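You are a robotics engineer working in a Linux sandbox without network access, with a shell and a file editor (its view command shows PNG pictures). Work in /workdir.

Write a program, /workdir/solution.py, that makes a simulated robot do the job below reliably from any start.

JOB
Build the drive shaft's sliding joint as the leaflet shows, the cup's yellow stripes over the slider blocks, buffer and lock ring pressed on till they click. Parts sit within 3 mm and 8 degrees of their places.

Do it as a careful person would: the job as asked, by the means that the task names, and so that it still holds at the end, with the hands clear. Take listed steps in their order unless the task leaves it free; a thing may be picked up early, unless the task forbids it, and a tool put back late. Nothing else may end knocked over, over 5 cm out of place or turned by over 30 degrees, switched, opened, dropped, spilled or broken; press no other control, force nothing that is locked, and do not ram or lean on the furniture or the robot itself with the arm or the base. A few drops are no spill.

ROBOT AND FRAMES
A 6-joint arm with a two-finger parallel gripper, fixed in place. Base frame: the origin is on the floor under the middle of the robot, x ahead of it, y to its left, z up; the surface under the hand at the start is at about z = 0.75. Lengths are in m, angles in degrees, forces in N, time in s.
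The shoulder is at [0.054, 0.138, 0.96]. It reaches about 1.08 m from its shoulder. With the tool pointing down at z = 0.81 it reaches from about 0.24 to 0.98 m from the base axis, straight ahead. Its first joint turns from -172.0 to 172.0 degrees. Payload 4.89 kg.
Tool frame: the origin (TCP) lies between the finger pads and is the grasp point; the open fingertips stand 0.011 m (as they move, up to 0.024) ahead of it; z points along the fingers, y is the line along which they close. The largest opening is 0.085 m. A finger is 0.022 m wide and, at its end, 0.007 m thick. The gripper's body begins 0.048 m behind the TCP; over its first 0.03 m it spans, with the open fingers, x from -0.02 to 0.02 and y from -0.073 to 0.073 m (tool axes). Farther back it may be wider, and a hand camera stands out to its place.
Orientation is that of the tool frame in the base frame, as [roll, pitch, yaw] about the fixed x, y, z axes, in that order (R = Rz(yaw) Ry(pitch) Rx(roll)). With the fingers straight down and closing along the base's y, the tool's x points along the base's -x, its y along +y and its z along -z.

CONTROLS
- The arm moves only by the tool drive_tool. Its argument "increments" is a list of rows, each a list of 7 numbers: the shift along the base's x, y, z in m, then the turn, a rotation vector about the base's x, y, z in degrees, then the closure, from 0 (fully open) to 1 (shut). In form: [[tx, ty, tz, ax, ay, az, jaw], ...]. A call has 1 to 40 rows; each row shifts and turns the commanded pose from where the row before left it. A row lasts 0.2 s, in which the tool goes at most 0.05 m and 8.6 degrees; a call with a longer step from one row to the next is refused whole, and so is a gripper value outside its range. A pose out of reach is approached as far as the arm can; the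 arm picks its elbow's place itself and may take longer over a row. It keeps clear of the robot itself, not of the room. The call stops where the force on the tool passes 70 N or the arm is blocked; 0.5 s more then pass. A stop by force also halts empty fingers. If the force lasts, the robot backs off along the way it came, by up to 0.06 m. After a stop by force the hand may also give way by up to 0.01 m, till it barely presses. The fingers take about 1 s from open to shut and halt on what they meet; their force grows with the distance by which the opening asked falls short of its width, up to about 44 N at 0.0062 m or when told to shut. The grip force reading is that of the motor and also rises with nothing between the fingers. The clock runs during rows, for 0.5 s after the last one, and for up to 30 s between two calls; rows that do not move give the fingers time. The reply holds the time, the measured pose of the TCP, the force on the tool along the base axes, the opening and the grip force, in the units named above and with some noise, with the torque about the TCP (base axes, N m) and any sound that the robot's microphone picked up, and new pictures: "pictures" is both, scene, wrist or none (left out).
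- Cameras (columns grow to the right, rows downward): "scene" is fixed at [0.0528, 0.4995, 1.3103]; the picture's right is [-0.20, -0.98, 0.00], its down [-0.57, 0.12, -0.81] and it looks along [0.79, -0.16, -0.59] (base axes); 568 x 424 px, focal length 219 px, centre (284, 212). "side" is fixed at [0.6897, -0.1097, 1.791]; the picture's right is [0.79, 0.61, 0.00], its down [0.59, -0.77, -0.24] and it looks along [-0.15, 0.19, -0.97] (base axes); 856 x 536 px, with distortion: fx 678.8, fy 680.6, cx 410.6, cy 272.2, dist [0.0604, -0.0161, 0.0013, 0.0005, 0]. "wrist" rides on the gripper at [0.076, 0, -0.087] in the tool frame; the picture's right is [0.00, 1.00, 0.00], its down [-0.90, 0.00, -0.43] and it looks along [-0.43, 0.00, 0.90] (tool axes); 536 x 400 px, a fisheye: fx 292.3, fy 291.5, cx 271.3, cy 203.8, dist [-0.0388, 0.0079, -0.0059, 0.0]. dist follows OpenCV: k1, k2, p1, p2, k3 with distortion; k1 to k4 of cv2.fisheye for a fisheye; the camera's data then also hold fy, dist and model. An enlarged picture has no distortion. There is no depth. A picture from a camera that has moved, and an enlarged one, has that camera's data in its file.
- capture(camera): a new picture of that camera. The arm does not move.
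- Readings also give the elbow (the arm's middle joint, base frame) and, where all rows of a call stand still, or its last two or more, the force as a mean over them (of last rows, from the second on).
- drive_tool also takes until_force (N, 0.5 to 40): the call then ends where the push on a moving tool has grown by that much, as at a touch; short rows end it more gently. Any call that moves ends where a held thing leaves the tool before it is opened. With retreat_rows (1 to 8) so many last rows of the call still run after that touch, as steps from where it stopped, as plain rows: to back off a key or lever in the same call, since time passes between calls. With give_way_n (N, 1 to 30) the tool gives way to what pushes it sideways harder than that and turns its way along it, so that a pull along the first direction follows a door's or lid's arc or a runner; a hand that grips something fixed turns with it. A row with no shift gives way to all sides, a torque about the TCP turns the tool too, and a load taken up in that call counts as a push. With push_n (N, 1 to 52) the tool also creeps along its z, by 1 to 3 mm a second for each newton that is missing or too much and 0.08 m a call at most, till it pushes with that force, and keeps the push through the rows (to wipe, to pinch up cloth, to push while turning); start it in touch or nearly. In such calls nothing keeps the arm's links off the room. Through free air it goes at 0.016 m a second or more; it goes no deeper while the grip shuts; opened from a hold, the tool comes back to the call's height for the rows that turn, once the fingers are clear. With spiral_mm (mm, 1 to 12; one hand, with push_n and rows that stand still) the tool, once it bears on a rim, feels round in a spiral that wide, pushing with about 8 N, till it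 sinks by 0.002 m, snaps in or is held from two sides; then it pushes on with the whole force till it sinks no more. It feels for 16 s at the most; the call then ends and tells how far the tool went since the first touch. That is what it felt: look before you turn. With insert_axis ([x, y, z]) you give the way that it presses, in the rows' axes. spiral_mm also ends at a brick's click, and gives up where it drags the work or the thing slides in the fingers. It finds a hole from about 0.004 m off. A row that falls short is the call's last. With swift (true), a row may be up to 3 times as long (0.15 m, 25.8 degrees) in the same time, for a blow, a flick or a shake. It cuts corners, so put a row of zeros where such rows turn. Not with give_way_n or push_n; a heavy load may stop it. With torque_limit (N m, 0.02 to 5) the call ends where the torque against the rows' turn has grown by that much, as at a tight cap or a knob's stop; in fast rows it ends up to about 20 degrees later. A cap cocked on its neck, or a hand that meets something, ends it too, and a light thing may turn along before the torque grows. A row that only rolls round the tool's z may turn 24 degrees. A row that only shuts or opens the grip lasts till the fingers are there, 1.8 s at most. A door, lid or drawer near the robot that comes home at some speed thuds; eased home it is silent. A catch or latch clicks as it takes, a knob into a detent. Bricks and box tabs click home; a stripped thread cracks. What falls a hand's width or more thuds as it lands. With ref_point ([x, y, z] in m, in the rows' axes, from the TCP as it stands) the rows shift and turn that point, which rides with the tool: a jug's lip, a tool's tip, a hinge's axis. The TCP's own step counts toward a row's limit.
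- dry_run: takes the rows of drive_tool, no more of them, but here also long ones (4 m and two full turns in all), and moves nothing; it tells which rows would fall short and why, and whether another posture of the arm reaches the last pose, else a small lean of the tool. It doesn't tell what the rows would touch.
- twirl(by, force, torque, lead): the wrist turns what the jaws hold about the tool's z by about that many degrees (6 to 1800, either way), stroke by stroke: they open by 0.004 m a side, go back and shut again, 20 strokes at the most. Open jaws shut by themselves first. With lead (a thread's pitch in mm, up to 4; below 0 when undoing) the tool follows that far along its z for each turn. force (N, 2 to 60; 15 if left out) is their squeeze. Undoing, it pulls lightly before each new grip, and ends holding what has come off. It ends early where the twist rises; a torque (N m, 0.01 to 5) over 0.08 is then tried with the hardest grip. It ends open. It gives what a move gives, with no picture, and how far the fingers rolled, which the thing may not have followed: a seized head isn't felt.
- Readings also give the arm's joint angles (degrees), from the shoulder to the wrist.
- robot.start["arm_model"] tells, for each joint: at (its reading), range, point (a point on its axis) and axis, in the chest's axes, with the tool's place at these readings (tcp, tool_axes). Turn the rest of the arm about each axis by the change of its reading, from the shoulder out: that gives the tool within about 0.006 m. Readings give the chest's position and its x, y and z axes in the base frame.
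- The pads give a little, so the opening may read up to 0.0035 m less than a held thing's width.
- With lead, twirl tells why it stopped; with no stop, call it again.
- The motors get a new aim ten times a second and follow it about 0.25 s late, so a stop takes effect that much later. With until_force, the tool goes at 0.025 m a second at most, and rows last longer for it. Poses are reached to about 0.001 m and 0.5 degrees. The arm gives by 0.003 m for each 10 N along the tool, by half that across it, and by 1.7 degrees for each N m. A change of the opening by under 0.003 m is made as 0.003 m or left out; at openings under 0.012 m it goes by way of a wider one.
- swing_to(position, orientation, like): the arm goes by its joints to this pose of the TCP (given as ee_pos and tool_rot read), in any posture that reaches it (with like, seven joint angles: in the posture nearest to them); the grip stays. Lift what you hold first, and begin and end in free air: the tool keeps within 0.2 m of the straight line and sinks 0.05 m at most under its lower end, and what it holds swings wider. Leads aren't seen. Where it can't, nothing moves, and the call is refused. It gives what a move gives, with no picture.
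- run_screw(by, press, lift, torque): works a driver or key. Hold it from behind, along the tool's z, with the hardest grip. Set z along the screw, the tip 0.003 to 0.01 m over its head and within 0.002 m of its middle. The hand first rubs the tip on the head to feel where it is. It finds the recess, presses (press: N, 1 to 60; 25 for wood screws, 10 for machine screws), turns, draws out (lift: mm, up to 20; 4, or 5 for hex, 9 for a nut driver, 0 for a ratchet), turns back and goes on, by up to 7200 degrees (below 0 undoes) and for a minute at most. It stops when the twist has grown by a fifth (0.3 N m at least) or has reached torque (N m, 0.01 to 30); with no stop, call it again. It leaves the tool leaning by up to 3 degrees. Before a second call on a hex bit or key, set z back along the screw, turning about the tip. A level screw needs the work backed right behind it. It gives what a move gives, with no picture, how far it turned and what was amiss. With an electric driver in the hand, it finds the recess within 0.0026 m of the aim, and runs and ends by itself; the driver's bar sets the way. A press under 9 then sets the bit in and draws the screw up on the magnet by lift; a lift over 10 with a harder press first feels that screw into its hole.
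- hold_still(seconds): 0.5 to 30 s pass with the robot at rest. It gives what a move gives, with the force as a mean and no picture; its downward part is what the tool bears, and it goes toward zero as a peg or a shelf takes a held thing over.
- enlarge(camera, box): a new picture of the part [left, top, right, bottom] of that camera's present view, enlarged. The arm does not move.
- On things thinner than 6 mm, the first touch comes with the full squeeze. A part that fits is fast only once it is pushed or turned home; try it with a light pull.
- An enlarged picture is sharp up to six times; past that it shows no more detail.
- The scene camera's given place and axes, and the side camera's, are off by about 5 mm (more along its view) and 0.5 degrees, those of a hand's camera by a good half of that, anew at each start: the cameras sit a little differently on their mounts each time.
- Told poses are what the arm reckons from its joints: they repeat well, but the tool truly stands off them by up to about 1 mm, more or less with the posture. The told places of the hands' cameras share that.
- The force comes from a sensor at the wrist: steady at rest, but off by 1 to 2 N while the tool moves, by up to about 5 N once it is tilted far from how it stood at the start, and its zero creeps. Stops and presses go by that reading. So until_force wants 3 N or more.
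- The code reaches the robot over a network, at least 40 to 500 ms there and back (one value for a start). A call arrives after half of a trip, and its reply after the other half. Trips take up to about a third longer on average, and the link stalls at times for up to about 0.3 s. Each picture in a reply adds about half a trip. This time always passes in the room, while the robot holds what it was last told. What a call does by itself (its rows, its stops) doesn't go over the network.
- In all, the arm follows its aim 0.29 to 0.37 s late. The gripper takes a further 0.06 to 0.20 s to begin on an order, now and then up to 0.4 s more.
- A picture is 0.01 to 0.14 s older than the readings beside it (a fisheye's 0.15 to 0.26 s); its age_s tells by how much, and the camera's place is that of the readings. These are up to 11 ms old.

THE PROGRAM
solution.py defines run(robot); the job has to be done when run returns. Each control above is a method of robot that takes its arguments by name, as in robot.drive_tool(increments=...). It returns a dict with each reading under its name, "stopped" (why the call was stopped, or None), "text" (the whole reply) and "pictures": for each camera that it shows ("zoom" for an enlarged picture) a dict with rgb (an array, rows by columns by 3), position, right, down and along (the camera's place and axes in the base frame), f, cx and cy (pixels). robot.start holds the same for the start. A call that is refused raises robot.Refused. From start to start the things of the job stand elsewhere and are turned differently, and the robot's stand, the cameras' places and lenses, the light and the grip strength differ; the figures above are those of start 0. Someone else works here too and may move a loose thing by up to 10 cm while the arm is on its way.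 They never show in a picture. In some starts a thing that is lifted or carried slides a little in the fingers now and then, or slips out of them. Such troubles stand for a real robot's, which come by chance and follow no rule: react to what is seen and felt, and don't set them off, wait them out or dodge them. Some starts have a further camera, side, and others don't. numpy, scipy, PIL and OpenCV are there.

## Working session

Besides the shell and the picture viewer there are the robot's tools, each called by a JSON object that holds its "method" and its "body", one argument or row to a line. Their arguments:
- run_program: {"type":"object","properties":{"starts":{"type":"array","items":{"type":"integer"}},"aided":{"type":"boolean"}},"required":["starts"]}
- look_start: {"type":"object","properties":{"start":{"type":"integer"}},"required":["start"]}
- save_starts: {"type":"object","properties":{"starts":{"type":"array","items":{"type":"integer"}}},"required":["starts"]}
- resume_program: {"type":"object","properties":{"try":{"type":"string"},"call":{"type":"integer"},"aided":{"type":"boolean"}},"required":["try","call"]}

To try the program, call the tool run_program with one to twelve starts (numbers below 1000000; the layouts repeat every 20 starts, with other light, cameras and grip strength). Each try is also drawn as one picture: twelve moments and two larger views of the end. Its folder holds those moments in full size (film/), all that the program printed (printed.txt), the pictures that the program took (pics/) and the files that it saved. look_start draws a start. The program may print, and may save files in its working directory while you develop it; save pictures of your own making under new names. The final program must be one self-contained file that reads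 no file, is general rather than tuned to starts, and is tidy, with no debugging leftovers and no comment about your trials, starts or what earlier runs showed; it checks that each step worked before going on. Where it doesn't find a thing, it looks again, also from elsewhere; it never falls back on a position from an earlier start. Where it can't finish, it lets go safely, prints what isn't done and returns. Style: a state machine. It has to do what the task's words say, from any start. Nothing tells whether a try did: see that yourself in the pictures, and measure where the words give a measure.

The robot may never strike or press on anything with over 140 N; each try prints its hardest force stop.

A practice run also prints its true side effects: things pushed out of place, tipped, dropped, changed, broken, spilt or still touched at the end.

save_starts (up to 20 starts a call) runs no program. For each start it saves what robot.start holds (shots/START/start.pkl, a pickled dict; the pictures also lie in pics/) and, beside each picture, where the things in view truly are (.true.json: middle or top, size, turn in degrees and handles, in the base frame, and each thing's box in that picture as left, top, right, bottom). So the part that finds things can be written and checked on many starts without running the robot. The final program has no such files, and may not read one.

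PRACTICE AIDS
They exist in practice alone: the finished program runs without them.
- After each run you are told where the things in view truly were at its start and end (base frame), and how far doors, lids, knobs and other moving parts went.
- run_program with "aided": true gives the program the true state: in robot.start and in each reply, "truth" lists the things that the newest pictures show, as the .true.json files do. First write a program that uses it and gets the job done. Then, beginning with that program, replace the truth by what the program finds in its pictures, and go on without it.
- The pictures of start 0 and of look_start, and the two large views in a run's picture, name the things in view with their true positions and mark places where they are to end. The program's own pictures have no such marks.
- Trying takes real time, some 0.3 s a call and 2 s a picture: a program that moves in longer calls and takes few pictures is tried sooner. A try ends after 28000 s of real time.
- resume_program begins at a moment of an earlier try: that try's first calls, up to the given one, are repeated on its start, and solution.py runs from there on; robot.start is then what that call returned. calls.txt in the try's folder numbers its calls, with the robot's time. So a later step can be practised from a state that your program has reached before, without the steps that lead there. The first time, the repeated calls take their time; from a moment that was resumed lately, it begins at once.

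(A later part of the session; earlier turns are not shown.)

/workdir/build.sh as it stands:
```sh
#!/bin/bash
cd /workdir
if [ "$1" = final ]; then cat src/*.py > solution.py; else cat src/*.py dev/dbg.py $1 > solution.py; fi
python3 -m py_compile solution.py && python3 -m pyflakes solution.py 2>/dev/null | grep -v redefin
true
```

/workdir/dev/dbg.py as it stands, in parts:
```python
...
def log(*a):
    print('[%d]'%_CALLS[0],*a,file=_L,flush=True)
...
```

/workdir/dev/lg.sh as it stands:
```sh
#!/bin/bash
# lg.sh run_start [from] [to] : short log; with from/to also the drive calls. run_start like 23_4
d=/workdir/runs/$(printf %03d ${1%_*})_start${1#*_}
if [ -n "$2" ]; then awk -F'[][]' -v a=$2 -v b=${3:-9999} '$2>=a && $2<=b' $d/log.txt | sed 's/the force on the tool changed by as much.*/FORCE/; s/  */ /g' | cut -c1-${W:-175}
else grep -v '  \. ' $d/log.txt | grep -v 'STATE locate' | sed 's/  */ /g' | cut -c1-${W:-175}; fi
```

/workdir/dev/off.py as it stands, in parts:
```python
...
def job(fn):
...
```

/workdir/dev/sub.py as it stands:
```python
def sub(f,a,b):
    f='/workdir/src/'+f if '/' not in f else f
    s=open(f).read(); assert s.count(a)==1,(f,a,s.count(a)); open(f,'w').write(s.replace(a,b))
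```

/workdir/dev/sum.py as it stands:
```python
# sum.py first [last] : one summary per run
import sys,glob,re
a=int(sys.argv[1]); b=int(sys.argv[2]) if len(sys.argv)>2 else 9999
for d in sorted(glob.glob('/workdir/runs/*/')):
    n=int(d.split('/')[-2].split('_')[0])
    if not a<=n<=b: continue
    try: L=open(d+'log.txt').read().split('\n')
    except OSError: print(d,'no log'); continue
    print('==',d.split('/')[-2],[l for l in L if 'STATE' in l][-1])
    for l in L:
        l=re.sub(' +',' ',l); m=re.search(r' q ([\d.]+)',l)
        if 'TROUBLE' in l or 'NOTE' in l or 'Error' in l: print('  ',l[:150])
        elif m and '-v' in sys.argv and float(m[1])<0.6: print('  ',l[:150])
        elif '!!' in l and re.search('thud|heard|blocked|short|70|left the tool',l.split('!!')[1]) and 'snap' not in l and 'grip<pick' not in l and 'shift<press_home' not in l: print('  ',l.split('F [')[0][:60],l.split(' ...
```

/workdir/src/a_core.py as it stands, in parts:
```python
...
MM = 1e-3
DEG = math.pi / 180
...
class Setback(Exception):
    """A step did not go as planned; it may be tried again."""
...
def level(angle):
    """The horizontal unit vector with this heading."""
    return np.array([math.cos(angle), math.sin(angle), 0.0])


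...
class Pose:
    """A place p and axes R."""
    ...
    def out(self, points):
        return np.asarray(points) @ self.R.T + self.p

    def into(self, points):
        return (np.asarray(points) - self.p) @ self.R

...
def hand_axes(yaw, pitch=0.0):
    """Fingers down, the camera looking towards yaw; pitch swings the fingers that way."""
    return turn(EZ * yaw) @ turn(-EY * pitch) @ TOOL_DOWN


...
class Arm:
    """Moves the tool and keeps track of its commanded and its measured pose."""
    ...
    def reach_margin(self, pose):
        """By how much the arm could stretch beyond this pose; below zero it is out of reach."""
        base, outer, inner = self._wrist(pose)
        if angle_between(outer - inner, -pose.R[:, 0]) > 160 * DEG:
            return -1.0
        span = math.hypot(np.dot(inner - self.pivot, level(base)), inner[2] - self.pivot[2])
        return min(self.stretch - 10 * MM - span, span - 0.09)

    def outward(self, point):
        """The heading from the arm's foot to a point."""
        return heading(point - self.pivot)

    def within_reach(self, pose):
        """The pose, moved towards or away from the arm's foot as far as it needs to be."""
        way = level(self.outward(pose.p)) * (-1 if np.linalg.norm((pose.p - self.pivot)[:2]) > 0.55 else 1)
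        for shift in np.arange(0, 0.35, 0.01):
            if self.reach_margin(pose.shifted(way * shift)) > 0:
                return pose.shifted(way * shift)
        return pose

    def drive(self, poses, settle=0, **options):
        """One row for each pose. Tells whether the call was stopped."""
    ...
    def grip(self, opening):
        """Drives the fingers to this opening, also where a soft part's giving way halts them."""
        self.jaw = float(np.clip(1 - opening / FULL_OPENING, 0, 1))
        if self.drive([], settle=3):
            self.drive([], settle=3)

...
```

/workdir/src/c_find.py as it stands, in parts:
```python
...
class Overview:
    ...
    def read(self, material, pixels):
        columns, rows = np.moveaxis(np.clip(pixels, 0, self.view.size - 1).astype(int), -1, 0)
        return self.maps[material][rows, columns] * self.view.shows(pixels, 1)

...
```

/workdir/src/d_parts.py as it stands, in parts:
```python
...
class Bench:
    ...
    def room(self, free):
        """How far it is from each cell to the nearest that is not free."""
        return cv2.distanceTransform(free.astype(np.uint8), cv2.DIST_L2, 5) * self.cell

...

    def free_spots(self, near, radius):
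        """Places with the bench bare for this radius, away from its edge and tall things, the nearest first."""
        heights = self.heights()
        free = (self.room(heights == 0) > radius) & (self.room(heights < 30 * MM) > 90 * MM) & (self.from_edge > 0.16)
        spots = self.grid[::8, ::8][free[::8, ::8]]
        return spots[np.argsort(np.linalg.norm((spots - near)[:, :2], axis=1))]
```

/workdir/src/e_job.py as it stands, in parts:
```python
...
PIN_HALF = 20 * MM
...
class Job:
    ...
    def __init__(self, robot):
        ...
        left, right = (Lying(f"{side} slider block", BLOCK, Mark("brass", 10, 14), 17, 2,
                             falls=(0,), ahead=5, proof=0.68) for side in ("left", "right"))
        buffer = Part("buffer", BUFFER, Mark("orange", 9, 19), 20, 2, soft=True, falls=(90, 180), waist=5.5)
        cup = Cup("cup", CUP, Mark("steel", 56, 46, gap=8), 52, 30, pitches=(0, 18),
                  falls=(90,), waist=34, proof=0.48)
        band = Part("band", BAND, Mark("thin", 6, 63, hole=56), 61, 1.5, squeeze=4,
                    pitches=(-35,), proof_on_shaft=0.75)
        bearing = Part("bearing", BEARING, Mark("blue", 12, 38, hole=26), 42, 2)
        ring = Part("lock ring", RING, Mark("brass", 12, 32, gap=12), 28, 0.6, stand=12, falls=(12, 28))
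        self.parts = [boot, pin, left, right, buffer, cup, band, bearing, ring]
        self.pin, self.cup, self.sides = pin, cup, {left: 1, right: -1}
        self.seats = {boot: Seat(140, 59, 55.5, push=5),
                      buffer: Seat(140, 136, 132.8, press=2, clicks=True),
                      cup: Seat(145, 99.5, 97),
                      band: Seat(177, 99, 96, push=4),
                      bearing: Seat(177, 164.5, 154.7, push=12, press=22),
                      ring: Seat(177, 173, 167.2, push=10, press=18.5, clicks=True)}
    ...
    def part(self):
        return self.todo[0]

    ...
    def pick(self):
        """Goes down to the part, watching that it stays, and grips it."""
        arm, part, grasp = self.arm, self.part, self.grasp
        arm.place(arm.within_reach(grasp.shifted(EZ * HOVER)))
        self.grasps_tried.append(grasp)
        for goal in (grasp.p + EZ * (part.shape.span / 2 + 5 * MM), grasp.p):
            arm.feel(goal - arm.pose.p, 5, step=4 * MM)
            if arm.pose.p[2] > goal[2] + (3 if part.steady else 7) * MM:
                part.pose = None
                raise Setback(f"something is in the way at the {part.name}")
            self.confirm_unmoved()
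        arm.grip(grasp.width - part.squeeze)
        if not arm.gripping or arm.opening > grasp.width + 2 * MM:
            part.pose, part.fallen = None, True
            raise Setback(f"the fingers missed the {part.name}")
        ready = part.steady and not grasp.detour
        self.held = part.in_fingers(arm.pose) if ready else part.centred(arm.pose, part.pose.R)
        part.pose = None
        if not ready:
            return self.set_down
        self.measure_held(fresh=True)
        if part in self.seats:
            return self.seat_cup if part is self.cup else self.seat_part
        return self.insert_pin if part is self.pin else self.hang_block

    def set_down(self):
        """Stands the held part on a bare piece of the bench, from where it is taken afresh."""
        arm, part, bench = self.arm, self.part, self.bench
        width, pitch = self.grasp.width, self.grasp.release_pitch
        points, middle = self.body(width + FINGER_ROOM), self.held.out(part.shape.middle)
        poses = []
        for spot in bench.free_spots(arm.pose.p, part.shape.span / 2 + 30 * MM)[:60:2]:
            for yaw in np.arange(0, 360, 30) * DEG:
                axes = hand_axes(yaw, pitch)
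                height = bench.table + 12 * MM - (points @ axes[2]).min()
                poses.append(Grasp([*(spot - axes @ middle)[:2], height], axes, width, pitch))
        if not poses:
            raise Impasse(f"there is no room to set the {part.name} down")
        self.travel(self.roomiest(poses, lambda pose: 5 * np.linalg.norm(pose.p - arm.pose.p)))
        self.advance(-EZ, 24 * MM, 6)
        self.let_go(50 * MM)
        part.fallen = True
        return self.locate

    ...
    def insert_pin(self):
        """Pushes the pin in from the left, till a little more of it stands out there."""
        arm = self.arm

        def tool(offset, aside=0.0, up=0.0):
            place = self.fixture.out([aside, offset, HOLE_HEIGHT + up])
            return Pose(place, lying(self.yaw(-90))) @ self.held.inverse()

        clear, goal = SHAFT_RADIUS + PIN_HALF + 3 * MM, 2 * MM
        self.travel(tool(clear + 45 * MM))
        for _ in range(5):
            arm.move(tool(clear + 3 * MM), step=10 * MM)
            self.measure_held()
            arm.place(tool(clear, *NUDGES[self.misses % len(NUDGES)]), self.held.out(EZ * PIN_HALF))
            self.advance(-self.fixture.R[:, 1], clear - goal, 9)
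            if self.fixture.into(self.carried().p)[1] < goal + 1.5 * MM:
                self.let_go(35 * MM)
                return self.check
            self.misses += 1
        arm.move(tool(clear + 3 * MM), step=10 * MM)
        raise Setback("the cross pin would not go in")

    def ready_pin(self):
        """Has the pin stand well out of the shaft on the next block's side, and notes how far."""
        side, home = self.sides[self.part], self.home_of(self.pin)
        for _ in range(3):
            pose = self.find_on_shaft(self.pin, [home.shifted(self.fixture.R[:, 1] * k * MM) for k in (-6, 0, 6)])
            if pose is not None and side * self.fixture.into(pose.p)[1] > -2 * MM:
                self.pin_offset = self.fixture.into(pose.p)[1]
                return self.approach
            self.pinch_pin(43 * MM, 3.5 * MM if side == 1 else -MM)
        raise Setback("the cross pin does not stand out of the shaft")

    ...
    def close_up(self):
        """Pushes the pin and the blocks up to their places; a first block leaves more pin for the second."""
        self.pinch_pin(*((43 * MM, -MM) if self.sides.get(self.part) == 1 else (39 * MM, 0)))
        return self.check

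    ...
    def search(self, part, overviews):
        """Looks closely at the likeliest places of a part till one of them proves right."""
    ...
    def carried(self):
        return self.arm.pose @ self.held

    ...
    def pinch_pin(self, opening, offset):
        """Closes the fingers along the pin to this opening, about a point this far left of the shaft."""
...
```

```bash
cd /workdir; python3 dev/sum.py 37 | sed 's/stopped in row [0-9]*: //; s/the commanded po.*//' | grep -v 'TROUBLE Setback the arm was stopped: the held' | cut -c1-150
```

```text
== 037_start28 [426] STATE finish  t829 cpu30
   [152] NOTE fill True [133, 136, 113] 0.83 [127, 124, 98] 0.79 [98, 77, 32] 0.42 [106, 91, 40] 0.44 [np.float64(2.0)]
   [195] NOTE fill True [126, 144, 102] 0.71 [113, 93, 44] 0.48 [102, 95, 34] 0.36 [102, 95, 35] 0.37 [np.float64(2.0)]
   [249] NOTE blocks [ -0.4 16. 120.3] [ 0.8 -16.2 120.4] rolls -0.2 -0.6 line 92.1
   [297] TROUBLE Setback the band does not sit well in the fingers
== 037_start40 [412] STATE finish  t795 cpu29
   [155] NOTE fill True [117, 134, 104] 0.78 [113, 129, 100] 0.78 [99, 87, 34] 0.40 [109, 95, 39] 0.41 [np.float64(1.0)]
   [221] NOTE fill True [127, 140, 102] 0.73 [123, 82, 19] 0.23 [103, 93, 34] 0.37 [103, 93, 34] 0.37 [np.float64(2.0)]
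   [271] NOTE blocks [ -0.9 16.1 120.5] [ 0.6 -16.1 120.6] rolls 1.4 0.8 line 92.6
== 037_start41 [249] STATE give_up boot t504 cpu32
   [81] . follow<travel<seat_part [178. 294.3 74.9] [179.8, 0.3  the held thing left the tool; 
   [249] TROUBLE Impasse no good grip was had on the boot
== 037_start43 [373] STATE finish  t804 cpu28
   [147] NOTE fill True [224, 225, 212] 0.94 [138, 152, 118] 0.78 [112, 96, 39] 0.41 [121, 103, 44] 0.43 [np.float64(2.0)]
   [190] NOTE fill True [141, 158, 112] 0.71 [131, 85, 19] 0.23 [114, 104, 37] 0.36 [111, 101, 36] 0.36 [np.float64(2.0)]
   [230] . shift<unload<press_home [ -1.5 0.1 169.1] [-179.8, 0  the held thing left the tool; 
   [239] NOTE blocks [ -0.5 16.1 120.5] [ 0.4 -16.1 120.6] rolls 0.1 -0.5 line 91.6
== 037_start44 [376] STATE finish  t716 cpu29
   [148] NOTE fill True [118, 132, 106] 0.80 [110, 123, 99] 0.81 [97, 85, 35] 0.41 [110, 97, 41] 0.42 [np.float64(-1.0)]
   [187] NOTE fill True [115, 113, 74] 0.65 [103, 71, 18] 0.26 [88, 83, 30] 0.36 [83, 78, 28] 0.36 [np.float64(2.0)]
   [230] . shift<unload<press_home [ -0.6 -0.4 169.1] [-180.0,   the held thing left the tool; 
   [239] NOTE blocks [ -0.5 16.3 120.1] [ 0.2 -16.3 120.5] rolls 0.7 0.4 line 91.3
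== 037_start45 [409] STATE finish  t797 cpu29
   [154] NOTE fill True [115, 149, 131] 0.88 [101, 128, 115] 0.90 [97, 96, 45] 0.48 [108, 107, 52] 0.48 [np.float64(0.0)]
   [197] NOTE fill True [109, 129, 98] 0.76 [103, 79, 25] 0.31 [89, 95, 40] 0.43 [88, 94, 40] 0.43 [np.float64(2.0)]
   [254] NOTE blocks [ -0.5 16.2 120.4] [ 0.7 -16. 120.1] rolls -0.2 -2.3 line 92.2
   [294] TROUBLE Setback the band has moved
== 037_start46 [396] STATE finish  t777 cpu29
   [72] TROUBLE Setback the boot is not where it was
   [157] NOTE fill True [120, 142, 116] 0.82 [114, 127, 104] 0.82 [103, 94, 40] 0.42 [116, 106, 46] 0.44 [np.float64(0.0)]
   [201] NOTE fill True [121, 147, 111] 0.75 [111, 78, 17] 0.23 [99, 96, 37] 0.39 [95, 93, 35] 0.39 [np.float64(2.0)]
   [256] NOTE blocks [ -0.3 16.2 120.6] [ 0.4 -16.1 120.3] rolls -0.8 1.0 line 91.3
== 037_start47 [473] STATE finish  t1039 cpu38
   [103] . follow<travel<insert_pin [ -7.2 131.8 52.8] [179.8,   the held thing left the tool; 
   [169] TROUBLE Setback the left slider block does not sit well in the fingers
   [212] NOTE fill True [113, 132, 108] 0.82 [110, 115, 90] 0.79 [97, 87, 37] 0.43 [105, 94, 41] 0.43 [np.float64(-0.0)]
   [253] NOTE fill True [131, 157, 121] 0.77 [107, 74, 17] 0.24 [108, 105, 41] 0.39 [108, 102, 40] 0.40 [np.float64(2.0)]
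   [296] . shift<unload<press_home [ -0.2 -0.1 169.1] [-179.7,   the held thing left the tool; 
   [305] NOTE blocks [ -0.5 16. 120.7] [ 0.4 -16. 120.6] rolls -0.9 -0.9 line 91.7
   [371] . follow<travel<seat_part [ 48.1 -172.5 44.8] [-179.5,  the held thing left the tool; 
   [388] . follow<travel<seat_part [ 25.7 -89.3 189.8] [-179.9,  heard: thud | the held thing left the tool; 
== 037_start49 [682] STATE finish  t1546 cpu53
   [72] TROUBLE Setback the boot is not where it was
   [145] TROUBLE Setback the left slider block does not sit well in the fingers
   [187] NOTE fill True [138, 161, 136] 0.85 [130, 154, 130] 0.85 [112, 100, 45] 0.45 [122, 108, 49] 0.45 [np.float64(1.0)]
   [211] . follow<travel<set_down [ 34. 117.5 46.6] [180.0, 0.2  the held thing left the tool; 
   [247] NOTE fill False [144, 124, 74] 0.60 [132, 93, 31] 0.34 [106, 105, 43] 0.41 [106, 106, 43] 0.41 [np.float64(3.0)]
   [248] TROUBLE Setback the right slider block missed the pin
   [275] TROUBLE Setback the right slider block does not sit well in the fingers
   [318] NOTE fill False [120, 88, 34] 0.39 [121, 88, 32] 0.37 [105, 102, 42] 0.42 [100, 97, 40] 0.41 [np.float64(4.0)]
   [319] TROUBLE Setback the right slider block missed the pin
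   [371] NOTE fill True [127, 152, 119] 0.78 [125, 85, 22] 0.26 [108, 108, 44] 0.41 [102, 101, 42] 0.41 [np.float64(2.0)]
   [413] . shift<unload<press_home [ -0.6 -0.6 168.9] [-179.8,   the held thing left the tool; 
   [422] NOTE blocks [ -0.5 16.3 120.6] [ 0.4 -16.7 120.5] rolls 0.6 0.8 line 91.7
   [466] TROUBLE Setback the band does not sit well in the fingers
   [494] TROUBLE Setback the band does not sit well in the fingers
   [518] . follow<travel<seat_part [ -6.7 94.6 182. ] [180.0, -  heard: thud | the held thing left the tool; 
   [538] TROUBLE Setback the band does not sit well in the fingers
   [633] . follow<travel<seat_part [ 15. -77.9 202.4] [-179.9,   heard: thud | the held thing left the tool; 
== 037_start50 [445] STATE finish  t829 cpu32
   [140] TROUBLE Setback the left slider block does not sit well in the fingers
   [181] NOTE fill True [165, 174, 161] 0.92 [113, 130, 108] 0.83 [94, 82, 36] 0.44 [106, 92, 41] 0.45 [np.float64(2.0)]
   [224] NOTE fill True [132, 135, 102] 0.76 [110, 76, 22] 0.29 [99, 92, 37] 0.41 [96, 89, 36] 0.41 [np.float64(3.0)]
   [274] NOTE blocks [ -0.3 16.2 120.2] [ 0.5 -16. 120.2] rolls 0.6 0.3 line 91.4
   [323] TROUBLE Setback the band does not sit well in the fingers
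== 037_start51 [442] STATE finish  t868 cpu30
   [155] NOTE fill True [111, 142, 124] 0.87 [102, 130, 114] 0.88 [97, 95, 45] 0.47 [101, 98, 46] 0.47 [np.float64(0.0)]
   [199] NOTE fill False [89, 67, 22] 0.34 [87, 67, 23] 0.35 [100, 106, 45] 0.43 [90, 96, 40] 0.42 [np.float64(7.0)]
   [200] TROUBLE Setback the right slider block missed the pin
   [251] NOTE fill True [115, 150, 122] 0.82 [97, 72, 18] 0.26 [92, 96, 41] 0.43 [93, 97, 41] 0.42 [np.float64(2.0)]
   [301] . shift<unload<press_home [ -0.4 1.2 169. ] [-180.0, 0  the held thing left the tool; 
   [310] NOTE blocks [ -0.6 16.2 120.6] [ 1. -15.9 120.5] rolls -0.1 -1.1 line 92.8
== 037_start52 [446] STATE finish  t883 cpu33
   [108] TROUBLE Setback the cross pin does not sit well in the fingers
   [173] NOTE fill True [120, 135, 111] 0.82 [113, 112, 90] 0.80 [104, 90, 38] 0.42 [120, 102, 45] 0.45 [np.float64(-1.0)]
   [217] NOTE fill True [148, 173, 132] 0.76 [132, 145, 105] 0.72 [111, 108, 41] 0.38 [106, 103, 39] 0.38 [np.float64(1.0)]
   [281] NOTE blocks [ -0.3 16.1 120.6] [ 0.4 -16.5 120.6] rolls -0.4 0.2 line 91.3
   [321] TROUBLE Setback the band has moved
   [338] . follow<travel<seat_part [-85.2 6.5 198.5] [179.3, -3  heard: thud | the held thing left the tool; 
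```

```bash
cd /workdir && W=170 dev/lg.sh 37_41 70 135 | grep -v 'STATE locate' | head -110
```

```text
[70] fit o013_ring_exam q 0.60 p [639.7 -98.8 752.2] moved [5.6 1.1 0.1] rot [ 0. -0. -0.] err [4.7, 1.2, -11.8] yaw -90 tilt 0
[70] fit o014_ring_exam q 0.87 p [635.6 -98.3 764.2] moved [1.5 1.6 0.1] rot [ 0. -0. -0.] err [0.6, 1.7, 0.2] yaw -90 tilt 0
[70] STATE approach boot t136 cpu12
[71] . follow<travel<hover<approach [205. 337.6 113. ] [179.8, 0.1, -139.8] F [-0.2 0.7 -0.1] w69.1 g0 
[72] fit o015_boot_exam q 0.60 p [782.7 520.3 774.5] moved [-0.3 -0.5 -0.3] rot [-0. 0. 0.] err [-1.3, 1.3, -0.5] yaw -80 tilt 0
[72] STATE pick boot t144 cpu13
[73] . follow<move<place<pick [204.9 336.8 112.8] [179.8, 0.1, -139.8] F [-0.5 0.3 -0.2] w69.1 g0 
[74] . shift<place<pick [204. 337.6 112.6] [179.8, 0.1, -139.8] F [-0.2 -0.1 -0.2] w69.1 g0 
[75] . feel<pick [204.1 338.5 96.5] [179.8, 0.1, -139.8] F [-0.2 -0.2 -0.3] w69.1 g0 
[76] fit o016_boot_conf q 0.58 p [782.9 520.4 774.3] moved [ 0.2 0.1 -0.2] rot [-0. 0. 0.] err [-1.1, 1.4, -0.7] yaw -80 tilt 0
[77] . feel<pick [204.5 338.5 52.3] [179.8, 0.1, -139.8] F [-0.6 -0.2 0. ] w69.1 g0 
[78] fit o017_boot_conf q 0.52 p [782.9 520.8 774.2] moved [ 0.2 0.6 -0.4] rot [-0. 0. 0.] err [-1.1, 1.8, -0.8] yaw -80 tilt 0
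[79] . grip<pick [204.6 338.3 53.6] [179.9, 0.1, -139.8] F [-0.8 -0.3 1.5] w52.0 g4 
[80] fit o018_boot_meas q 0.46 p [782.2 520.8 774.5] moved [0. 0.6 0. ] rot [ 0. 0. -0.] err [-1.8, 1.8, -0.5] yaw -80 tilt 0
[80] STATE seat_part boot t155 cpu13
[81] . follow<travel<seat_part [178. 294.3 74.9] [179.8, 0.3, -145.0] F [ 0.2 0.4 -0.9] w49.9 g0 !! stopped in row 7: the held thing left the tool; the commanded pose is 
[81] TROUBLE Setback the arm was stopped: stopped in row 7: the held thing left the tool; the commanded pose is now the measured one
[81] STATE recover boot t157 cpu13
[82] . rest<recover [178.2 294.2 75.3] [179.8, 0.2, -145.1] F [ 0.2 0.3 -0.7] w49.9 g0 
[83] . grip<recover [178.1 294.2 75.3] [179.8, 0.2, -145.1] F [ 0.1 0.5 -0.8] w66.9 g0 
[84] . shift<back_off<recover [177.8 294.3 124.7] [179.8, 0.2, -145.1] F [-0.6 -0.2 -1.3] w66.9 g0 
[85] . follow<travel<overlook<locate [153.9 294.1 333.2] [179.9, -0.2, -179.6] F [ 0.8 0.3 -0.6] w84.8 g0 
[87] . follow<travel<search<locate [162.6 261.4 250.3] [179.9, -0.1, -146.9] F [-0. 0.6 -0.3] w84.8 g0 
[88] fit o019_boot_exam q 0.22 p [777.2 460.8 774.8] moved [-1.8 -7.4 -0. ] rot [0. 0. 0.] err [-2.8, -10.2, 0.8] yaw -14 tilt 67
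[88] fit o020_boot_exam q 0.73 p [779.9 473.4 772.8] moved [12.6 25.2 -2.1] rot [ 0.2 -0. -61.1] err [-0.1, 2.4, -1.2] yaw -14 tilt 67
[88] fit o021_boot_exam q 0.27 p [791. 464.9 775.5] moved [12.2 -2.5 0.6] rot [-2. 0.6 -0. ] err [11.0, -6.1, 1.5] yaw -14 tilt 67
[88] STATE approach boot t170 cpu14
[89] . follow<travel<hover<approach [207. 279. 101.6] [179.8, 18.1, 118.6] F [ 0.2 1.2 -0.7] w68.8 g0 
[90] fit o022_boot_exam q 0.11 p [781.1 464.2 774.9] moved [ 1.3 -9.3 0. ] rot [0. 0. 0.] err [1.1, -6.8, 0.9] yaw -14 tilt 67
[90] fit o023_boot_exam q 0.81 p [779.6 472.5 773.3] moved [11.4 18.9 -1.7] rot [ 0.6 -0.7 -60.5] err [-0.4, 1.5, -0.7] yaw -14 tilt 67
[90] fit o024_boot_exam q 0.16 p [789.2 474.4 775.3] moved [9.5 1.3 0.5] rot [-0.8 0.5 -0. ] err [9.2, 3.4, 1.3] yaw -14 tilt 67
[90] STATE pick boot t176 cpu15
[91] . follow<move<place<pick [206.6 278.1 102.8] [179.8, 18.1, 119.1] F [-0.2 1.1 -1. ] w68.8 g0 
[92] . shift<place<pick [207. 278.9 102.5] [179.8, 18.1, 119.2] F [-0.2 0.7 -1.1] w68.8 g0 
[93] . feel<pick [207.2 280. 86.6] [179.8, 18.1, 119.1] F [0. 1.1 0. ] w68.8 g0 
[94] . feel<pick [207.1 278.9 41.9] [179.8, 18.1, 119.1] F [-0.5 1.1 -0.5] w68.8 g0 
[95] . grip<pick [207.4 279. 43.3] [179.7, 18.1, 119.1] F [0.1 1.3 0.9] w51.5 g4 
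[95] STATE set_down boot t188 cpu15
[96] . follow<travel<set_down [193.1 304.8 56.2] [179.8, 18.1, -150.2] F [-0.3 -0.5 -1.1] w51.2 g4 
[97] . rest<advance<set_down [193.1 304.8 56.2] [179.8, 18.1, -150.2] F [-0.2 -0.4 -1. ] w51.2 g4 
[98] . feel<advance<set_down [193.3 304.8 43. ] [179.8, 18.1, -150.2] F [ 0.5 -0.3 -0.4] w51.2 g4 !! stopped in row 10: FORCE
[99] . shift<advance<set_down [193.1 304.7 43. ] [179.8, 18.2, -150.2] F [-0. -0.2 1.5] w51.5 g5 
[100] . shift<advance<set_down [193.1 304.7 43. ] [179.8, 18.3, -150.2] F [-0.4 -0.5 4.9] w51.5 g5 
[101] . shift<advance<set_down [193.2 305. 42. ] [179.8, 18.3, -150.2] F [-0.5 -0.6 5.9] w51.5 g6 
[102] . shift<unload<let_go<set_down [193.2 305. 42. ] [179.8, 18.2, -150.2] F [ 0.4 -0.1 2.2] w51.5 g5 
[103] . grip<let_go<set_down [193.3 305. 41.3] [-179.9, 18.0, -150.2] F [-0.4 -0.2 -0.2] w66.9 g0 
[104] . shift<back_off<let_go<set_down [192.5 305. 91.4] [-179.9, 18.0, -150.2] F [-0.3 -0.8 -1.6] w66.9 g0 
[105] . follow<travel<overlook<locate [149.9 293.1 333.5] [179.9, -0.1, -179.8] F [ 0.3 0.2 -0.6] w84.8 g0 
[107] . follow<travel<search<locate [146.7 270.7 250.8] [-180.0, 0.0, -146.0] F [ 0. 0. -0.3] w84.8 g0 
[108] fit o025_boot_exam q 0.17 p [755.3 467.4 774.7] moved [-7.7 -9.9 -0.1] rot [0. 0. 0.] err [-5.7, -11.6, 0.7] yaw 77 tilt 67
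[108] fit o026_boot_exam q 0.58 p [761.1 480.6 773.4] moved [ 1.3 -7.9 -1.9] rot [-0.1 -0.9 29.8] err [0.1, 1.6, -0.6] yaw 77 tilt 67
[108] fit o027_boot_exam q 0.15 p [771.1 495. 776.4] moved [ 7.5 18. 1.6] rot [-0.5 -1.6 -0. ] err [10.1, 16.0, 2.4] yaw 77 tilt 67
[108] STATE approach boot t215 cpu17
[109] . follow<travel<hover<approach [192.8 305.5 103.2] [179.9, 18.0, -150.3] F [-0.2 -0.6 -0.9] w68.8 g0 
[110] fit o028_boot_exam q 0.10 p [766.9 479.2 775. ] moved [ 5.8 -1.4 0.2] rot [ 0. -0. -0.] err [5.9, 0.2, 1.0] yaw 77 tilt 67
[110] fit o029_boot_exam q 0.67 p [760.7 480.7 773. ] moved [ 2.7 -11.5 -2. ] rot [ 0.3 0. 30.6] err [-0.3, 1.7, -1.0] yaw 77 tilt 67
[110] fit o030_boot_exam q 0.15 p [768.1 474.1 774.7] moved [ 7.2 -7. -0.1] rot [0.9 0.6 0. ] err [7.1, -4.9, 0.7] yaw 77 tilt 67
[110] STATE pick boot t220 cpu18
[111] . follow<move<place<pick [192.8 305.5 102.4] [179.9, 18.0, -149.8] F [-0. -0.6 -0.9] w68.8 g0 
[112] . shift<place<pick [192.8 304.7 102.2] [179.9, 18.1, -149.8] F [-0.1 -0.5 -1. ] w68.8 g0 
[113] . feel<pick [192.9 304.5 86.1] [179.9, 18.0, -149.8] F [-0.4 -0.7 -0.6] w68.8 g0 
[114] . feel<pick [192.6 304.8 41.4] [179.9, 18.0, -149.8] F [-0.6 -1. -0.9] w68.8 g0 
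[115] . grip<pick [192.4 304.8 42.5] [179.9, 18.1, -149.8] F [-0.7 -0.9 0.6] w51.5 g5 
[115] STATE set_down boot t231 cpu18
[116] . follow<travel<set_down [191. 305.9 56.8] [179.9, 18.1, -150.2] F [-0.1 -0.7 -1.2] w51.5 g4 
[117] . rest<advance<set_down [191. 305.9 56.9] [179.9, 18.1, -150.3] F [-0.1 -0.8 -1.1] w51.5 g4 
[118] . feel<advance<set_down [191.4 306. 42.2] [179.9, 18.1, -150.3] F [ 0.3 -0.7 -0.9] w51.5 g5 !! stopped in row 11: FORCE
[119] . shift<advance<set_down [191.2 305.6 42.1] [179.9, 18.1, -150.3] F [0.1 0.1 1.2] w51.5 g5 
[120] . shift<advance<set_down [191.2 305.6 42.1] [179.9, 18.2, -150.3] F [-0.6 -0.7 4.8] w51.5 g6 
[121] . shift<advance<set_down [191.5 305.5 41.6] [179.9, 18.2, -150.3] F [-0.8 -0.8 5.8] w51.5 g5 
[122] . shift<unload<let_go<set_down [191.5 305.5 41.5] [179.9, 18.1, -150.3] F [ 0.1 -0.3 1.9] w51.5 g5 
[123] . grip<let_go<set_down [191.4 305.6 40.4] [179.9, 18.1, -150.3] F [-0.2 -0.8 -0.3] w67.2 g0 
[124] . shift<back_off<let_go<set_down [191.2 305.7 90.5] [179.9, 18.1, -150.3] F [ 0.1 -1. -2.1] w67.2 g0 
[125] . follow<travel<overlook<locate [157. 299.3 333.1] [-180.0, 0.0, -179.7] F [ 0. -0. -1.] w85.1 g0 
[127] . follow<travel<search<locate [146.2 268.1 250.6] [180.0, -0.1, -145.9] F [ 0.4 -0.3 -0.4] w85.1 g0 
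[128] fit o031_boot_exam q 0.13 p [752.5 470.3 774.7] moved [-9.3 -5.2 -0.1] rot [-0. 0. 0.] err [-7.5, -9.7, 0.7] yaw 77 tilt 67
[128] fit o032_boot_exam q 0.61 p [759.5 481.6 773.6] moved [ 0.8 -5.3 -1.7] rot [ 0.5 -0.6 30.2] err [-0.5, 1.6, -0.4] yaw 77 tilt 67
[128] fit o033_boot_exam q 0.13 p [769.6 495.9 776.5] moved [ 7.3 20.3 1.7] rot [ 0.1 -1.3 0. ] err [9.6, 15.9, 2.5] yaw 77 tilt 67
[128] STATE approach boot t256 cpu19
[129] . follow<travel<hover<approach [192.2 305.8 100.4] [-179.9, -0.3, -150.2] F [ 0. 0. -0.7] w69.1 g0 
[130] fit o034_boot_exam q 0.08 p [755.1 469.1 774.7] moved [ -4.3 -12.5 -0.1] rot [-0. 0. 0.] err [-4.9, -10.9, 0.7] yaw 77 tilt 67
[130] fit o035_boot_exam q 0.59 p [759.5 481.6 772.9] moved [ 3.1 -11.4 -2.1] rot [-0.3 -0.3 29.9] err [-0.5, 1.6, -1.1] yaw 77 tilt 67
[130] fit o036_boot_exam q 0.10 p [761.1 480. 774.6] moved [ 1.9 -1. -0.3] rot [-1.3 0.8 0. ] err [1.1, -0.0, 0.6] yaw 77 tilt 67
[130] STATE pick boot t261 cpu20
[131] . follow<move<place<pick [192.2 305.7 100.4] [-179.9, -0.3, -150.2] F [-0.1 0. -0.6] w69.1 g0 
[132] . shift<place<pick [192.3 306. 98.9] [-179.9, -0.3, -150.2] F [ 0.1 0.1 -0.3] w69.1 g0 
[133] . shift<place<pick [192.2 305.9 100.2] [-179.9, -0.3, -150.2] F [ 0.2 -0.1 -0.5] w69.1 g0 
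[134] . shift<place<pick [192.3 305.8 98.8] [-179.9, -0.3, -150.2] F [ 0.2 -0.1 -0.6] w69.1 g0 
[135] . feel<pick [192. 306. 82.9] [-179.9, -0.3, -150.2] F [-0.6 -0.4 -0.2] w69.1 g0 
```

```bash
cd /workdir && cat dev/off.py; cat > /tmp/t.py <<'EOF'
exec(open('dev/off.py').read())
import glob
j=job(sorted(glob.glob('runs/037_start41/s108_approach.st'))[0])
arm=j.arm
print(arm.pivot,arm.stretch,arm.hand_length,arm.wrist_length,arm.side_offset, np.linalg.norm((j.part.middle-arm.pivot)[:2]))
for r in (0.25,0.3,0.35,0.4,0.5,0.55,0.6,0.65,0.7,0.75,0.8):
    row=[]
    for pitch in (0,18,30,-35,-60):
        ok=[min(arm.reach_margin(Pose([arm.pivot[0]+r,arm.pivot[1],0.78+up],hand_axes(y*DEG,pitch*DEG))) for up in (0,.04))>0 for y in range(0,360,10)]
        row.append(sum(ok))
    print(r,row)
EOF
python3 /tmp/t.py
```

```text
import pickle,json,glob,sys
src=''.join(open('/workdir/src/'+f).read() for f in sorted(__import__('os').listdir('/workdir/src')) if f.endswith('.py'))
exec(src)
np.set_printoptions(precision=2,suppress=True,linewidth=200)
def start(s): return pickle.load(open(f'/workdir/shots/{s}/start.pkl','rb'))
def things(s):
    T={}
    for f in glob.glob(f'/workdir/shots/{s}/pics/*.true.json'):
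        for t in json.load(open(f))['things']: T[(t['name'],tuple(t['centre']))]=t
    return list(T.values())
def wrist(st):
    return View(st['pictures']['wrist'],Pose(st['ee_pos'],Rotation.from_euler('xyz',st['tool_rot'],degrees=True).as_matrix()))
def load(fn):
    d=pickle.load(open(fn,'rb')); v=View.__new__(View)
    for k,x in d['view'].items(): setattr(v,k,Pose(*x) if isinstance(x,tuple) and len(x)==2 and np.shape(x[1])==(3,3) else x)
    v.rgb=cv2.imdecode(d['jpg'],1); v.tone=cv2.GaussianBlur(16*np.sqrt(v.rgb.astype(np.float32)+4),(0,0),0.9)
    d['v']=v; d['P']=Pose(*d['pose']); return d
def draw(v,items,gamma=1.0,scale=1):
    im=(255*(v.rgb/255.)**gamma).astype(np.uint8); im=cv2.resize(im,None,fx=scale,fy=scale,interpolation=cv2.INTER_CUBIC)
    for shape,pose,screens in items:
        e=visible_edges(v,shape,pose,screens)
        for u in v.project(pose.out(e[:,0]))*scale-0.5: cv2.circle(im,(int(u[0]*16),int(u[1]*16)),16,(255,0,255),-1,cv2.LINE_AA,4)
    return im[...,::-1].copy()
def truth(d,name,near=None):
    c=[t for t in d['truth'] if name in t['name'].split()[-1]]
    return min(c,key=lambda t:np.linalg.norm(np.array(t['centre'])-(d['P'].p if near is None else near)))
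def job(fn):
    import zlib,re
    class Rb: start=start(int(re.search(r'start(\d+)',fn).group(1))%20); Refused=KeyError
    j=Job(Rb); d=pickle.loads(zlib.decompress(open(fn,'rb').read()))
    def un(o,d,only=None):
        for k,v in d.items():
            if (only is None or k in only): setattr(o,k,Pose(v[1],v[2]) if v[0]=='P' else v[1])
    un(j,d['job']); j.grasp=j.grasp and Grasp(j.grasp.p,j.grasp.R,d.get('gw') or j.parts[d['todo'][0]].width,d['rp'],d.get('gd',False))
    un(j.arm,d['arm'],('aim','pose','jaw','opening','pivot','side_offset','hand_length','wrist_length','stretch')); j.eye.mount=d['mount']
    for p,x in zip(j.parts,d['parts']): un(p,x,('pose','fallen','holder','steady','last_place'))
    j.todo=[j.parts[k] for k in d['todo']]
    for p in j.parts:
        if p not in j.todo: p.pose=j.home_of(p)
    if d['bench']: j.bench=Bench(j.fixture,j.parts); un(j.bench,d['bench'])
    return j
[0.06 0.   0.96] 0.8169991458455896 0.24219999999999997 0.09998799927991356 0.13397077 0.8500491127787961
0.25 [32, 18, 20, 29, 30]
0.3 [32, 28, 21, 27, 30]
0.35 [32, 31, 30, 30, np.int64(30)]
0.4 [32, 31, 30, np.int64(33), np.int64(33)]
0.5 [32, np.int64(32), np.int64(30), np.int64(32), np.int64(32)]
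0.55 [32, np.int64(32), np.int64(30), np.int64(32), np.int64(32)]
0.6 [np.int64(32), np.int64(31), np.int64(30), np.int64(32), np.int64(31)]
0.65 [np.int64(32), np.int64(31), np.int64(31), np.int64(32), np.int64(31)]
0.7 [np.int64(32), np.int64(31), np.int64(31), np.int64(32), np.int64(23)]
0.75 [np.int64(32), np.int64(31), np.int64(31), np.int64(33), np.int64(20)]
0.8 [np.int64(32), np.int64(31), np.int64(29), np.int64(23), np.int64(17)]
```

```bash
cd /workdir && cat > dev/hooks.py <<'EOF'
import re,glob,sys,numpy as np
def nums(s): return np.array([float(x) for x in re.findall(r'-?\d+\.?\d*',s)])
for d in sorted(sum([glob.glob('/workdir/runs/%03d_start*'%int(a)) for a in sys.argv[1:]],[])):
    L=open(d+'/log.txt').read().split('\n'); pin=None
    F=next(nums(l.split('F [')[1].split(']')[0]) for l in L if '] F [' in l and 'mount' in l)
    def P(k):
        a=re.findall(r'\[(.*?)\]',L[k]); return nums(a[1]),nums(a[3])
    for i,l in enumerate(L):
        if '_pin_find' in l: pin=nums(l.split(' p ')[1].split(']')[0])-F
        if re.search(r'  \. hang_block',l):
            k=i-1
            while 'place<' not in L[k]: k-=1
            e=next(j for j in range(i,len(L)) if 'TRUTH' in L[j] or 'TROUBLE' in L[j] or 'NOTE' in L[j])
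            last=max(j for j in range(i,e) if 'hang_block' in L[j] and '  . ' in L[j] and 'back_off' not in L[j])
            (p0,f0),(p1,f1),(p2,f2),(p3,f3),(p4,f4),(p5,f5)=P(k),P(i-1),P(i),P(i+1),P(last-1),P(last)
            s=np.sign(p0[1]); S=np.array([1,s,1])
            after=nums(L[e].split('float64')[-1])[0] if 'fill' in L[e] and 'float' in L[e] else np.nan
            print('%-8s %s x%4.1f(%4.1f) d%4.1f| dz%4.1f F%4.1f %4.1f %4.1f| up x%4.1f F%4.1f %4.1f %4.1f| side x%4.1f F%4.1f %4.1f %4.1f| n%d x%4.1f Fx%4.1f| end F%4.1f %4.1f| pin %+.1f push %.1f %s'%(d[-11:].strip('/').replace('start',''),'LR'[int(s<0)],p0[0],pin[0],20+pin[1]*s-(p2[1]*s-8.9),p1[2]-p0[2],*((f1-f0)*S),p2[0],*(f2*S),p3[0],*(f3*S),last-i-2,p4[0],f4[0],*(f5*S)[:2],pin[1]*s,s*(pin[1]-after),'' if 'True' in L[e] else 'MISS'))
EOF
python3 dev/hooks.py 37
```

```text
037_28   L x 0.1(-0.5) d 3.6| dz-1.3 F-0.1  1.3  5.5| up x 0.4 F 0.4 -1.8  6.6| side x 1.1 F-1.7  0.8  4.0| n2 x 1.3 Fx-2.5| end F-2.7  2.4| pin +2.3 push 0.3 
037_28   R x-0.3(-0.1) d 4.7| dz-1.8 F 0.1  0.4  4.3| up x 0.1 F-0.3 -0.9  5.2| side x 0.9 F-3.2  1.3  3.4| n2 x 0.9 Fx-2.9| end F-2.4  2.5| pin -0.0 push 2.0 
037_40   L x-0.4( 0.0) d 3.4| dz-3.3 F-0.7  0.8  4.9| up x-0.3 F-0.9 -1.6  6.3| side x 1.0 F-2.7 -0.1  4.6| n3 x 1.1 Fx-3.2| end F-4.1  1.5| pin +2.0 push 1.0 
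037_40   R x 0.2(-0.2) d 4.2| dz-2.6 F-0.3  0.7  5.7| up x 0.7 F-1.7  1.1  6.6| side x 1.2 F-4.2  2.4  4.3| n2 x 1.1 Fx-3.1| end F-3.8  2.0| pin -0.4 push 1.6 
037_43   L x 0.5( 0.4) d 3.6| dz-2.3 F-0.3  0.9  5.7| up x 0.5 F-0.1 -0.3  6.4| side x 0.9 F-1.1  0.7  3.9| n2 x 1.2 Fx-3.0| end F-4.4  3.5| pin +2.3 push 0.3 
037_43   R x-0.5( 0.2) d 4.0| dz-2.6 F-0.2  0.6  5.4| up x 0.2 F-0.9  0.6  5.8| side x 0.7 F-3.5  1.3  3.1| n2 x 1.1 Fx-3.0| end F-3.1  2.4| pin -0.0 push 2.0 
037_44   L x 0.3(-0.3) d 3.9| dz-1.7 F-0.6  1.0  5.8| up x 0.4 F-1.1 -1.8  5.1| side x 1.0 F-2.1  1.0  3.2| n3 x 1.4 Fx-3.0| end F-2.7  4.2| pin +2.4 push 3.4 
037_44   R x 0.2(-0.3) d 3.8| dz-1.7 F-0.7  0.3  5.3| up x 0.2 F-0.8  0.1  5.0| side x 1.0 F-3.5  1.1  2.6| n1 x 1.2 Fx-3.2| end F-3.1  2.5| pin +0.3 push 2.3 
037_45   L x 0.1(-0.3) d 3.4| dz-2.2 F-0.7  1.2  5.5| up x-0.2 F 0.3 -1.4  5.9| side x 1.0 F-3.2  0.6  4.1| n2 x 1.2 Fx-2.6| end F-2.5  1.9| pin +1.3 push 1.3 
037_45   R x-0.5(-0.3) d 5.1| dz-1.8 F-0.4  0.8  5.4| up x-0.4 F-0.1  0.5  5.2| side x 1.0 F-2.7  1.7  3.1| n1 x 1.3 Fx-2.5| end F-1.4  3.4| pin +0.3 push 2.3 
037_46   L x 0.2( 0.0) d 4.4| dz-2.2 F-1.2  0.7  5.6| up x 0.1 F-0.9 -0.5  5.1| side x 1.1 F-4.4  2.0  4.1| n2 x 1.0 Fx-3.0| end F-3.3  3.7| pin +1.7 push 1.7 
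037_46   R x-0.5(-0.5) d 4.3| dz-2.5 F-0.9  0.7  5.6| up x-0.3 F-1.4 -0.9  5.9| side x 0.6 F-0.8  0.5  3.7| n3 x 1.0 Fx-3.0| end F-4.5  1.8| pin +0.4 push 2.4 
037_47   L x 0.4( 0.0) d 4.0| dz-2.4 F-0.1  0.5  6.8| up x 0.2 F-1.4 -2.0  5.8| side x 0.7 F-4.0  0.5  4.1| n3 x 1.3 Fx-4.0| end F-3.3  5.0| pin +1.4 push 1.4 
037_47   R x-0.8( 0.0) d 4.3| dz-2.3 F-0.8  0.9  5.4| up x 0.2 F-1.0 -0.2  4.6| side x 0.7 F-3.8  1.9  2.3| n1 x 0.9 Fx-3.6| end F-3.8  1.2| pin +0.4 push 2.4 
037_49   L x 0.1( 0.0) d 3.5| dz-1.9 F-0.4  0.8  5.9| up x 0.3 F-0.2 -1.3  6.5| side x 0.7 F-2.4  1.3  5.0| n2 x 0.9 Fx-4.1| end F-3.9  3.3| pin +2.2 push 1.2 
037_49   R x-0.3( 0.1) d 4.4| dz-2.3 F-0.1  0.2  5.3| up x-0.1 F-0.5  0.4  6.4| side x 0.9 F-2.3  1.2  3.7| n3 x 1.1 Fx-3.5| end F-3.5  1.9| pin -0.4 push 2.6 MISS
037_49   R x 0.3(-0.4) d 3.4| dz-2.3 F-0.2  0.3  5.6| up x 0.6 F-1.5  0.5  6.1| side x 1.1 F-4.0  1.5  3.3| n2 x 1.1 Fx-4.2| end F-3.8  2.2| pin -1.9 push 2.1 MISS
037_49   R x 0.3(-0.2) d 3.6| dz-2.8 F-0.6  1.3  4.9| up x 0.9 F-0.4  0.6  6.2| side x 1.4 F-3.4  1.8  3.9| n2 x 1.3 Fx-3.3| end F-3.1  2.4| pin -0.3 push 1.7 
037_50   L x 0.1(-0.4) d 3.9| dz-2.1 F-0.6  1.0  5.6| up x 1.0 F-1.4 -2.0  6.0| side x 1.3 F-5.2  1.8  3.9| n2 x 1.3 Fx-2.5| end F-3.6  3.4| pin +2.8 push 0.8 
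037_50   R x 0.3(-0.1) d 4.3| dz-2.4 F-0.1  0.2  5.4| up x 0.5 F 0.6  1.1  6.3| side x 1.1 F-1.8  1.9  3.9| n4 x 1.9 Fx-5.5| end F-6.0  3.0| pin -0.7 push 2.3 
037_51   L x-0.1(-0.2) d 4.3| dz-2.7 F-0.1  0.4  5.4| up x 0.4 F-0.7 -1.8  5.8| side x 0.9 F-1.9  1.9  3.4| n3 x 1.0 Fx-2.5| end F-2.8  4.8| pin +2.2 push 2.2 
037_51   R x 0.1(-0.3) d 3.8| dz-2.7 F-0.5  0.7  5.4| up x 0.7 F-0.7  0.6  5.9| side x 2.4 F 0.1  0.1  0.5| n2 x 3.8 Fx-2.2| end F-3.5  5.4| pin +0.1 push 7.1 MISS
037_51   R x 0.2(-0.4) d 3.2| dz-1.9 F-0.1  0.1  5.2| up x 0.2 F 0.5 -0.1  4.9| side x 1.3 F-2.1  1.7  4.1| n2 x 1.2 Fx-2.3| end F-2.8  0.9| pin -0.3 push 1.7 
037_52   L x-0.4( 0.0) d 4.1| dz-2.5 F-0.2  1.0  5.8| up x 0.0 F 0.2 -2.2  4.2| side x 0.7 F-2.5 -0.2  2.1| n2 x 1.0 Fx-2.3| end F-3.4  0.7| pin +0.9 push 1.9 
037_52   R x-0.5(-0.3) d 4.2| dz-2.0 F-0.9  1.1  5.2| up x-0.4 F 0.6  1.0  5.3| side x 0.9 F-1.9  1.9  3.0| n3 x 1.1 Fx-3.2| end F-5.0  4.5| pin +0.4 push 1.4 
```

```bash
cd /workdir && cat > /tmp/e.py <<'EOF'
exec(open('dev/sub.py').read())
sub('e_job.py','''        poses = []
        for spot in bench.free_spots(arm.pose.p, part.shape.span / 2 + 30 * MM)[:60:2]:
''','''        handy, poses = arm.handy(arm.pose.p), []
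        cramped = [tried.p for tried in self.grasps_tried if tried.detour]
        for spot in bench.free_spots(handy, part.shape.span / 2 + 30 * MM, cramped)[:60:2]:
''')
sub('e_job.py','''5 * np.linalg.norm(pose.p - arm.pose.p)''','''5 * np.linalg.norm((pose.p - handy)[:2])''')
sub('d_parts.py','''    def free_spots(self, near, radius):
        """Places with the bench bare for this radius, away from its edge and tall things, the nearest first."""
        heights = self.heights()
        free = (self.room(heights == 0) > radius) & (self.room(heights < 30 * MM) > 90 * MM) & (self.from_edge > 0.16)
''','''    def free_spots(self, near, radius, shunned):
        """Places with the bench bare for this radius, away from its edge and tall things, the nearest first."""
        heights = self.heights()
        free = (self.room(heights == 0) > radius) & (self.room(heights < 30 * MM) > 90 * MM) & (self.from_edge > 0.16)
        for place in shunned:
            free &= self.distance(place) > 50 * MM
''')
sub('a_core.py','''    def within_reach(self, pose):''','''    def handy(self, point):
        """The nearest point at which the hand can lean any way."""
        distance = np.linalg.norm((point - self.pivot)[:2])
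        return point + level(self.outward(point)) * (np.clip(distance, 0.42, 0.62) - distance)

    def within_reach(self, pose):''')
sub('e_job.py','''SHAFT_RADIUS + PIN_HALF + 3 * MM, 2 * MM''','''SHAFT_RADIUS + PIN_HALF + 3 * MM, 1 * MM''')
sub('e_job.py','''side * self.fixture.into(pose.p)[1] > -2 * MM:''','''side * self.fixture.into(pose.p)[1] > -1.3 * MM:''')
sub('e_job.py','''            self.pinch_pin(43 * MM, 3.5 * MM if side == 1 else -MM)
''','''            self.pinch_pin(44 * MM, side * 3 * MM)
''')
sub('e_job.py','''((43 * MM, -MM) if''','''((44 * MM, -3 * MM) if''')
EOF
python3 /tmp/e.py
cat > dev/drop.py <<'EOF'

# ---- practice: drops on purpose
_follow=Arm.follow; _DROPPED=set(); _RNG=[None]
def _follow2(arm,way,step):
    import sys
    j=_J[0]; who=sys._getframe(2).f_code.co_name
    if _RNG[0] is None: _RNG[0]=np.random.default_rng(int(abs(arm.force.sum()*1e3)+arm.reply['time_s']*1e3+arm.pose.p.sum()*1e5))
    if sys._getframe(1).f_code.co_name=='travel' and who in('seat_part','seat_cup','insert_pin','hang_block') and j.part.name not in _DROPPED:
        _DROPPED.add(j.part.name)
        ks=[k for k in range(3,len(way)) if np.linalg.norm(((way[k]@j.held).out(j.part.shape.middle)-j.axis)[:2])>0.045 or j.parts.index(j.part)>5]
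        if ks and _RNG[0].random()<DROP_P.get(j.part.name,0.5):
            k=ks[int(len(ks)*_RNG[0].random()**0.6)]
            _follow(arm,way[:k+1],step); jaw=arm.jaw
            log('NOTE dropping',j.part.name,j.fixture.into(j.carried().out(j.part.shape.middle))*1000)
            arm.grip(j.grasp.width+10*MM); arm.jaw=jaw; arm.drive([],settle=3)
            raise Setback('dropped on purpose')
    return _follow(arm,way,step)
Arm.follow=_follow2
DROP_P={'boot':0.4,'cross pin':0.4,'left slider block':0.4,'right slider block':0.4,'buffer':0.7,'cup':0.6,'band':0.6,'bearing':0.7,'lock ring':0.7}
EOF
./build.sh dev/drop.py
```

```text
(no output)
```

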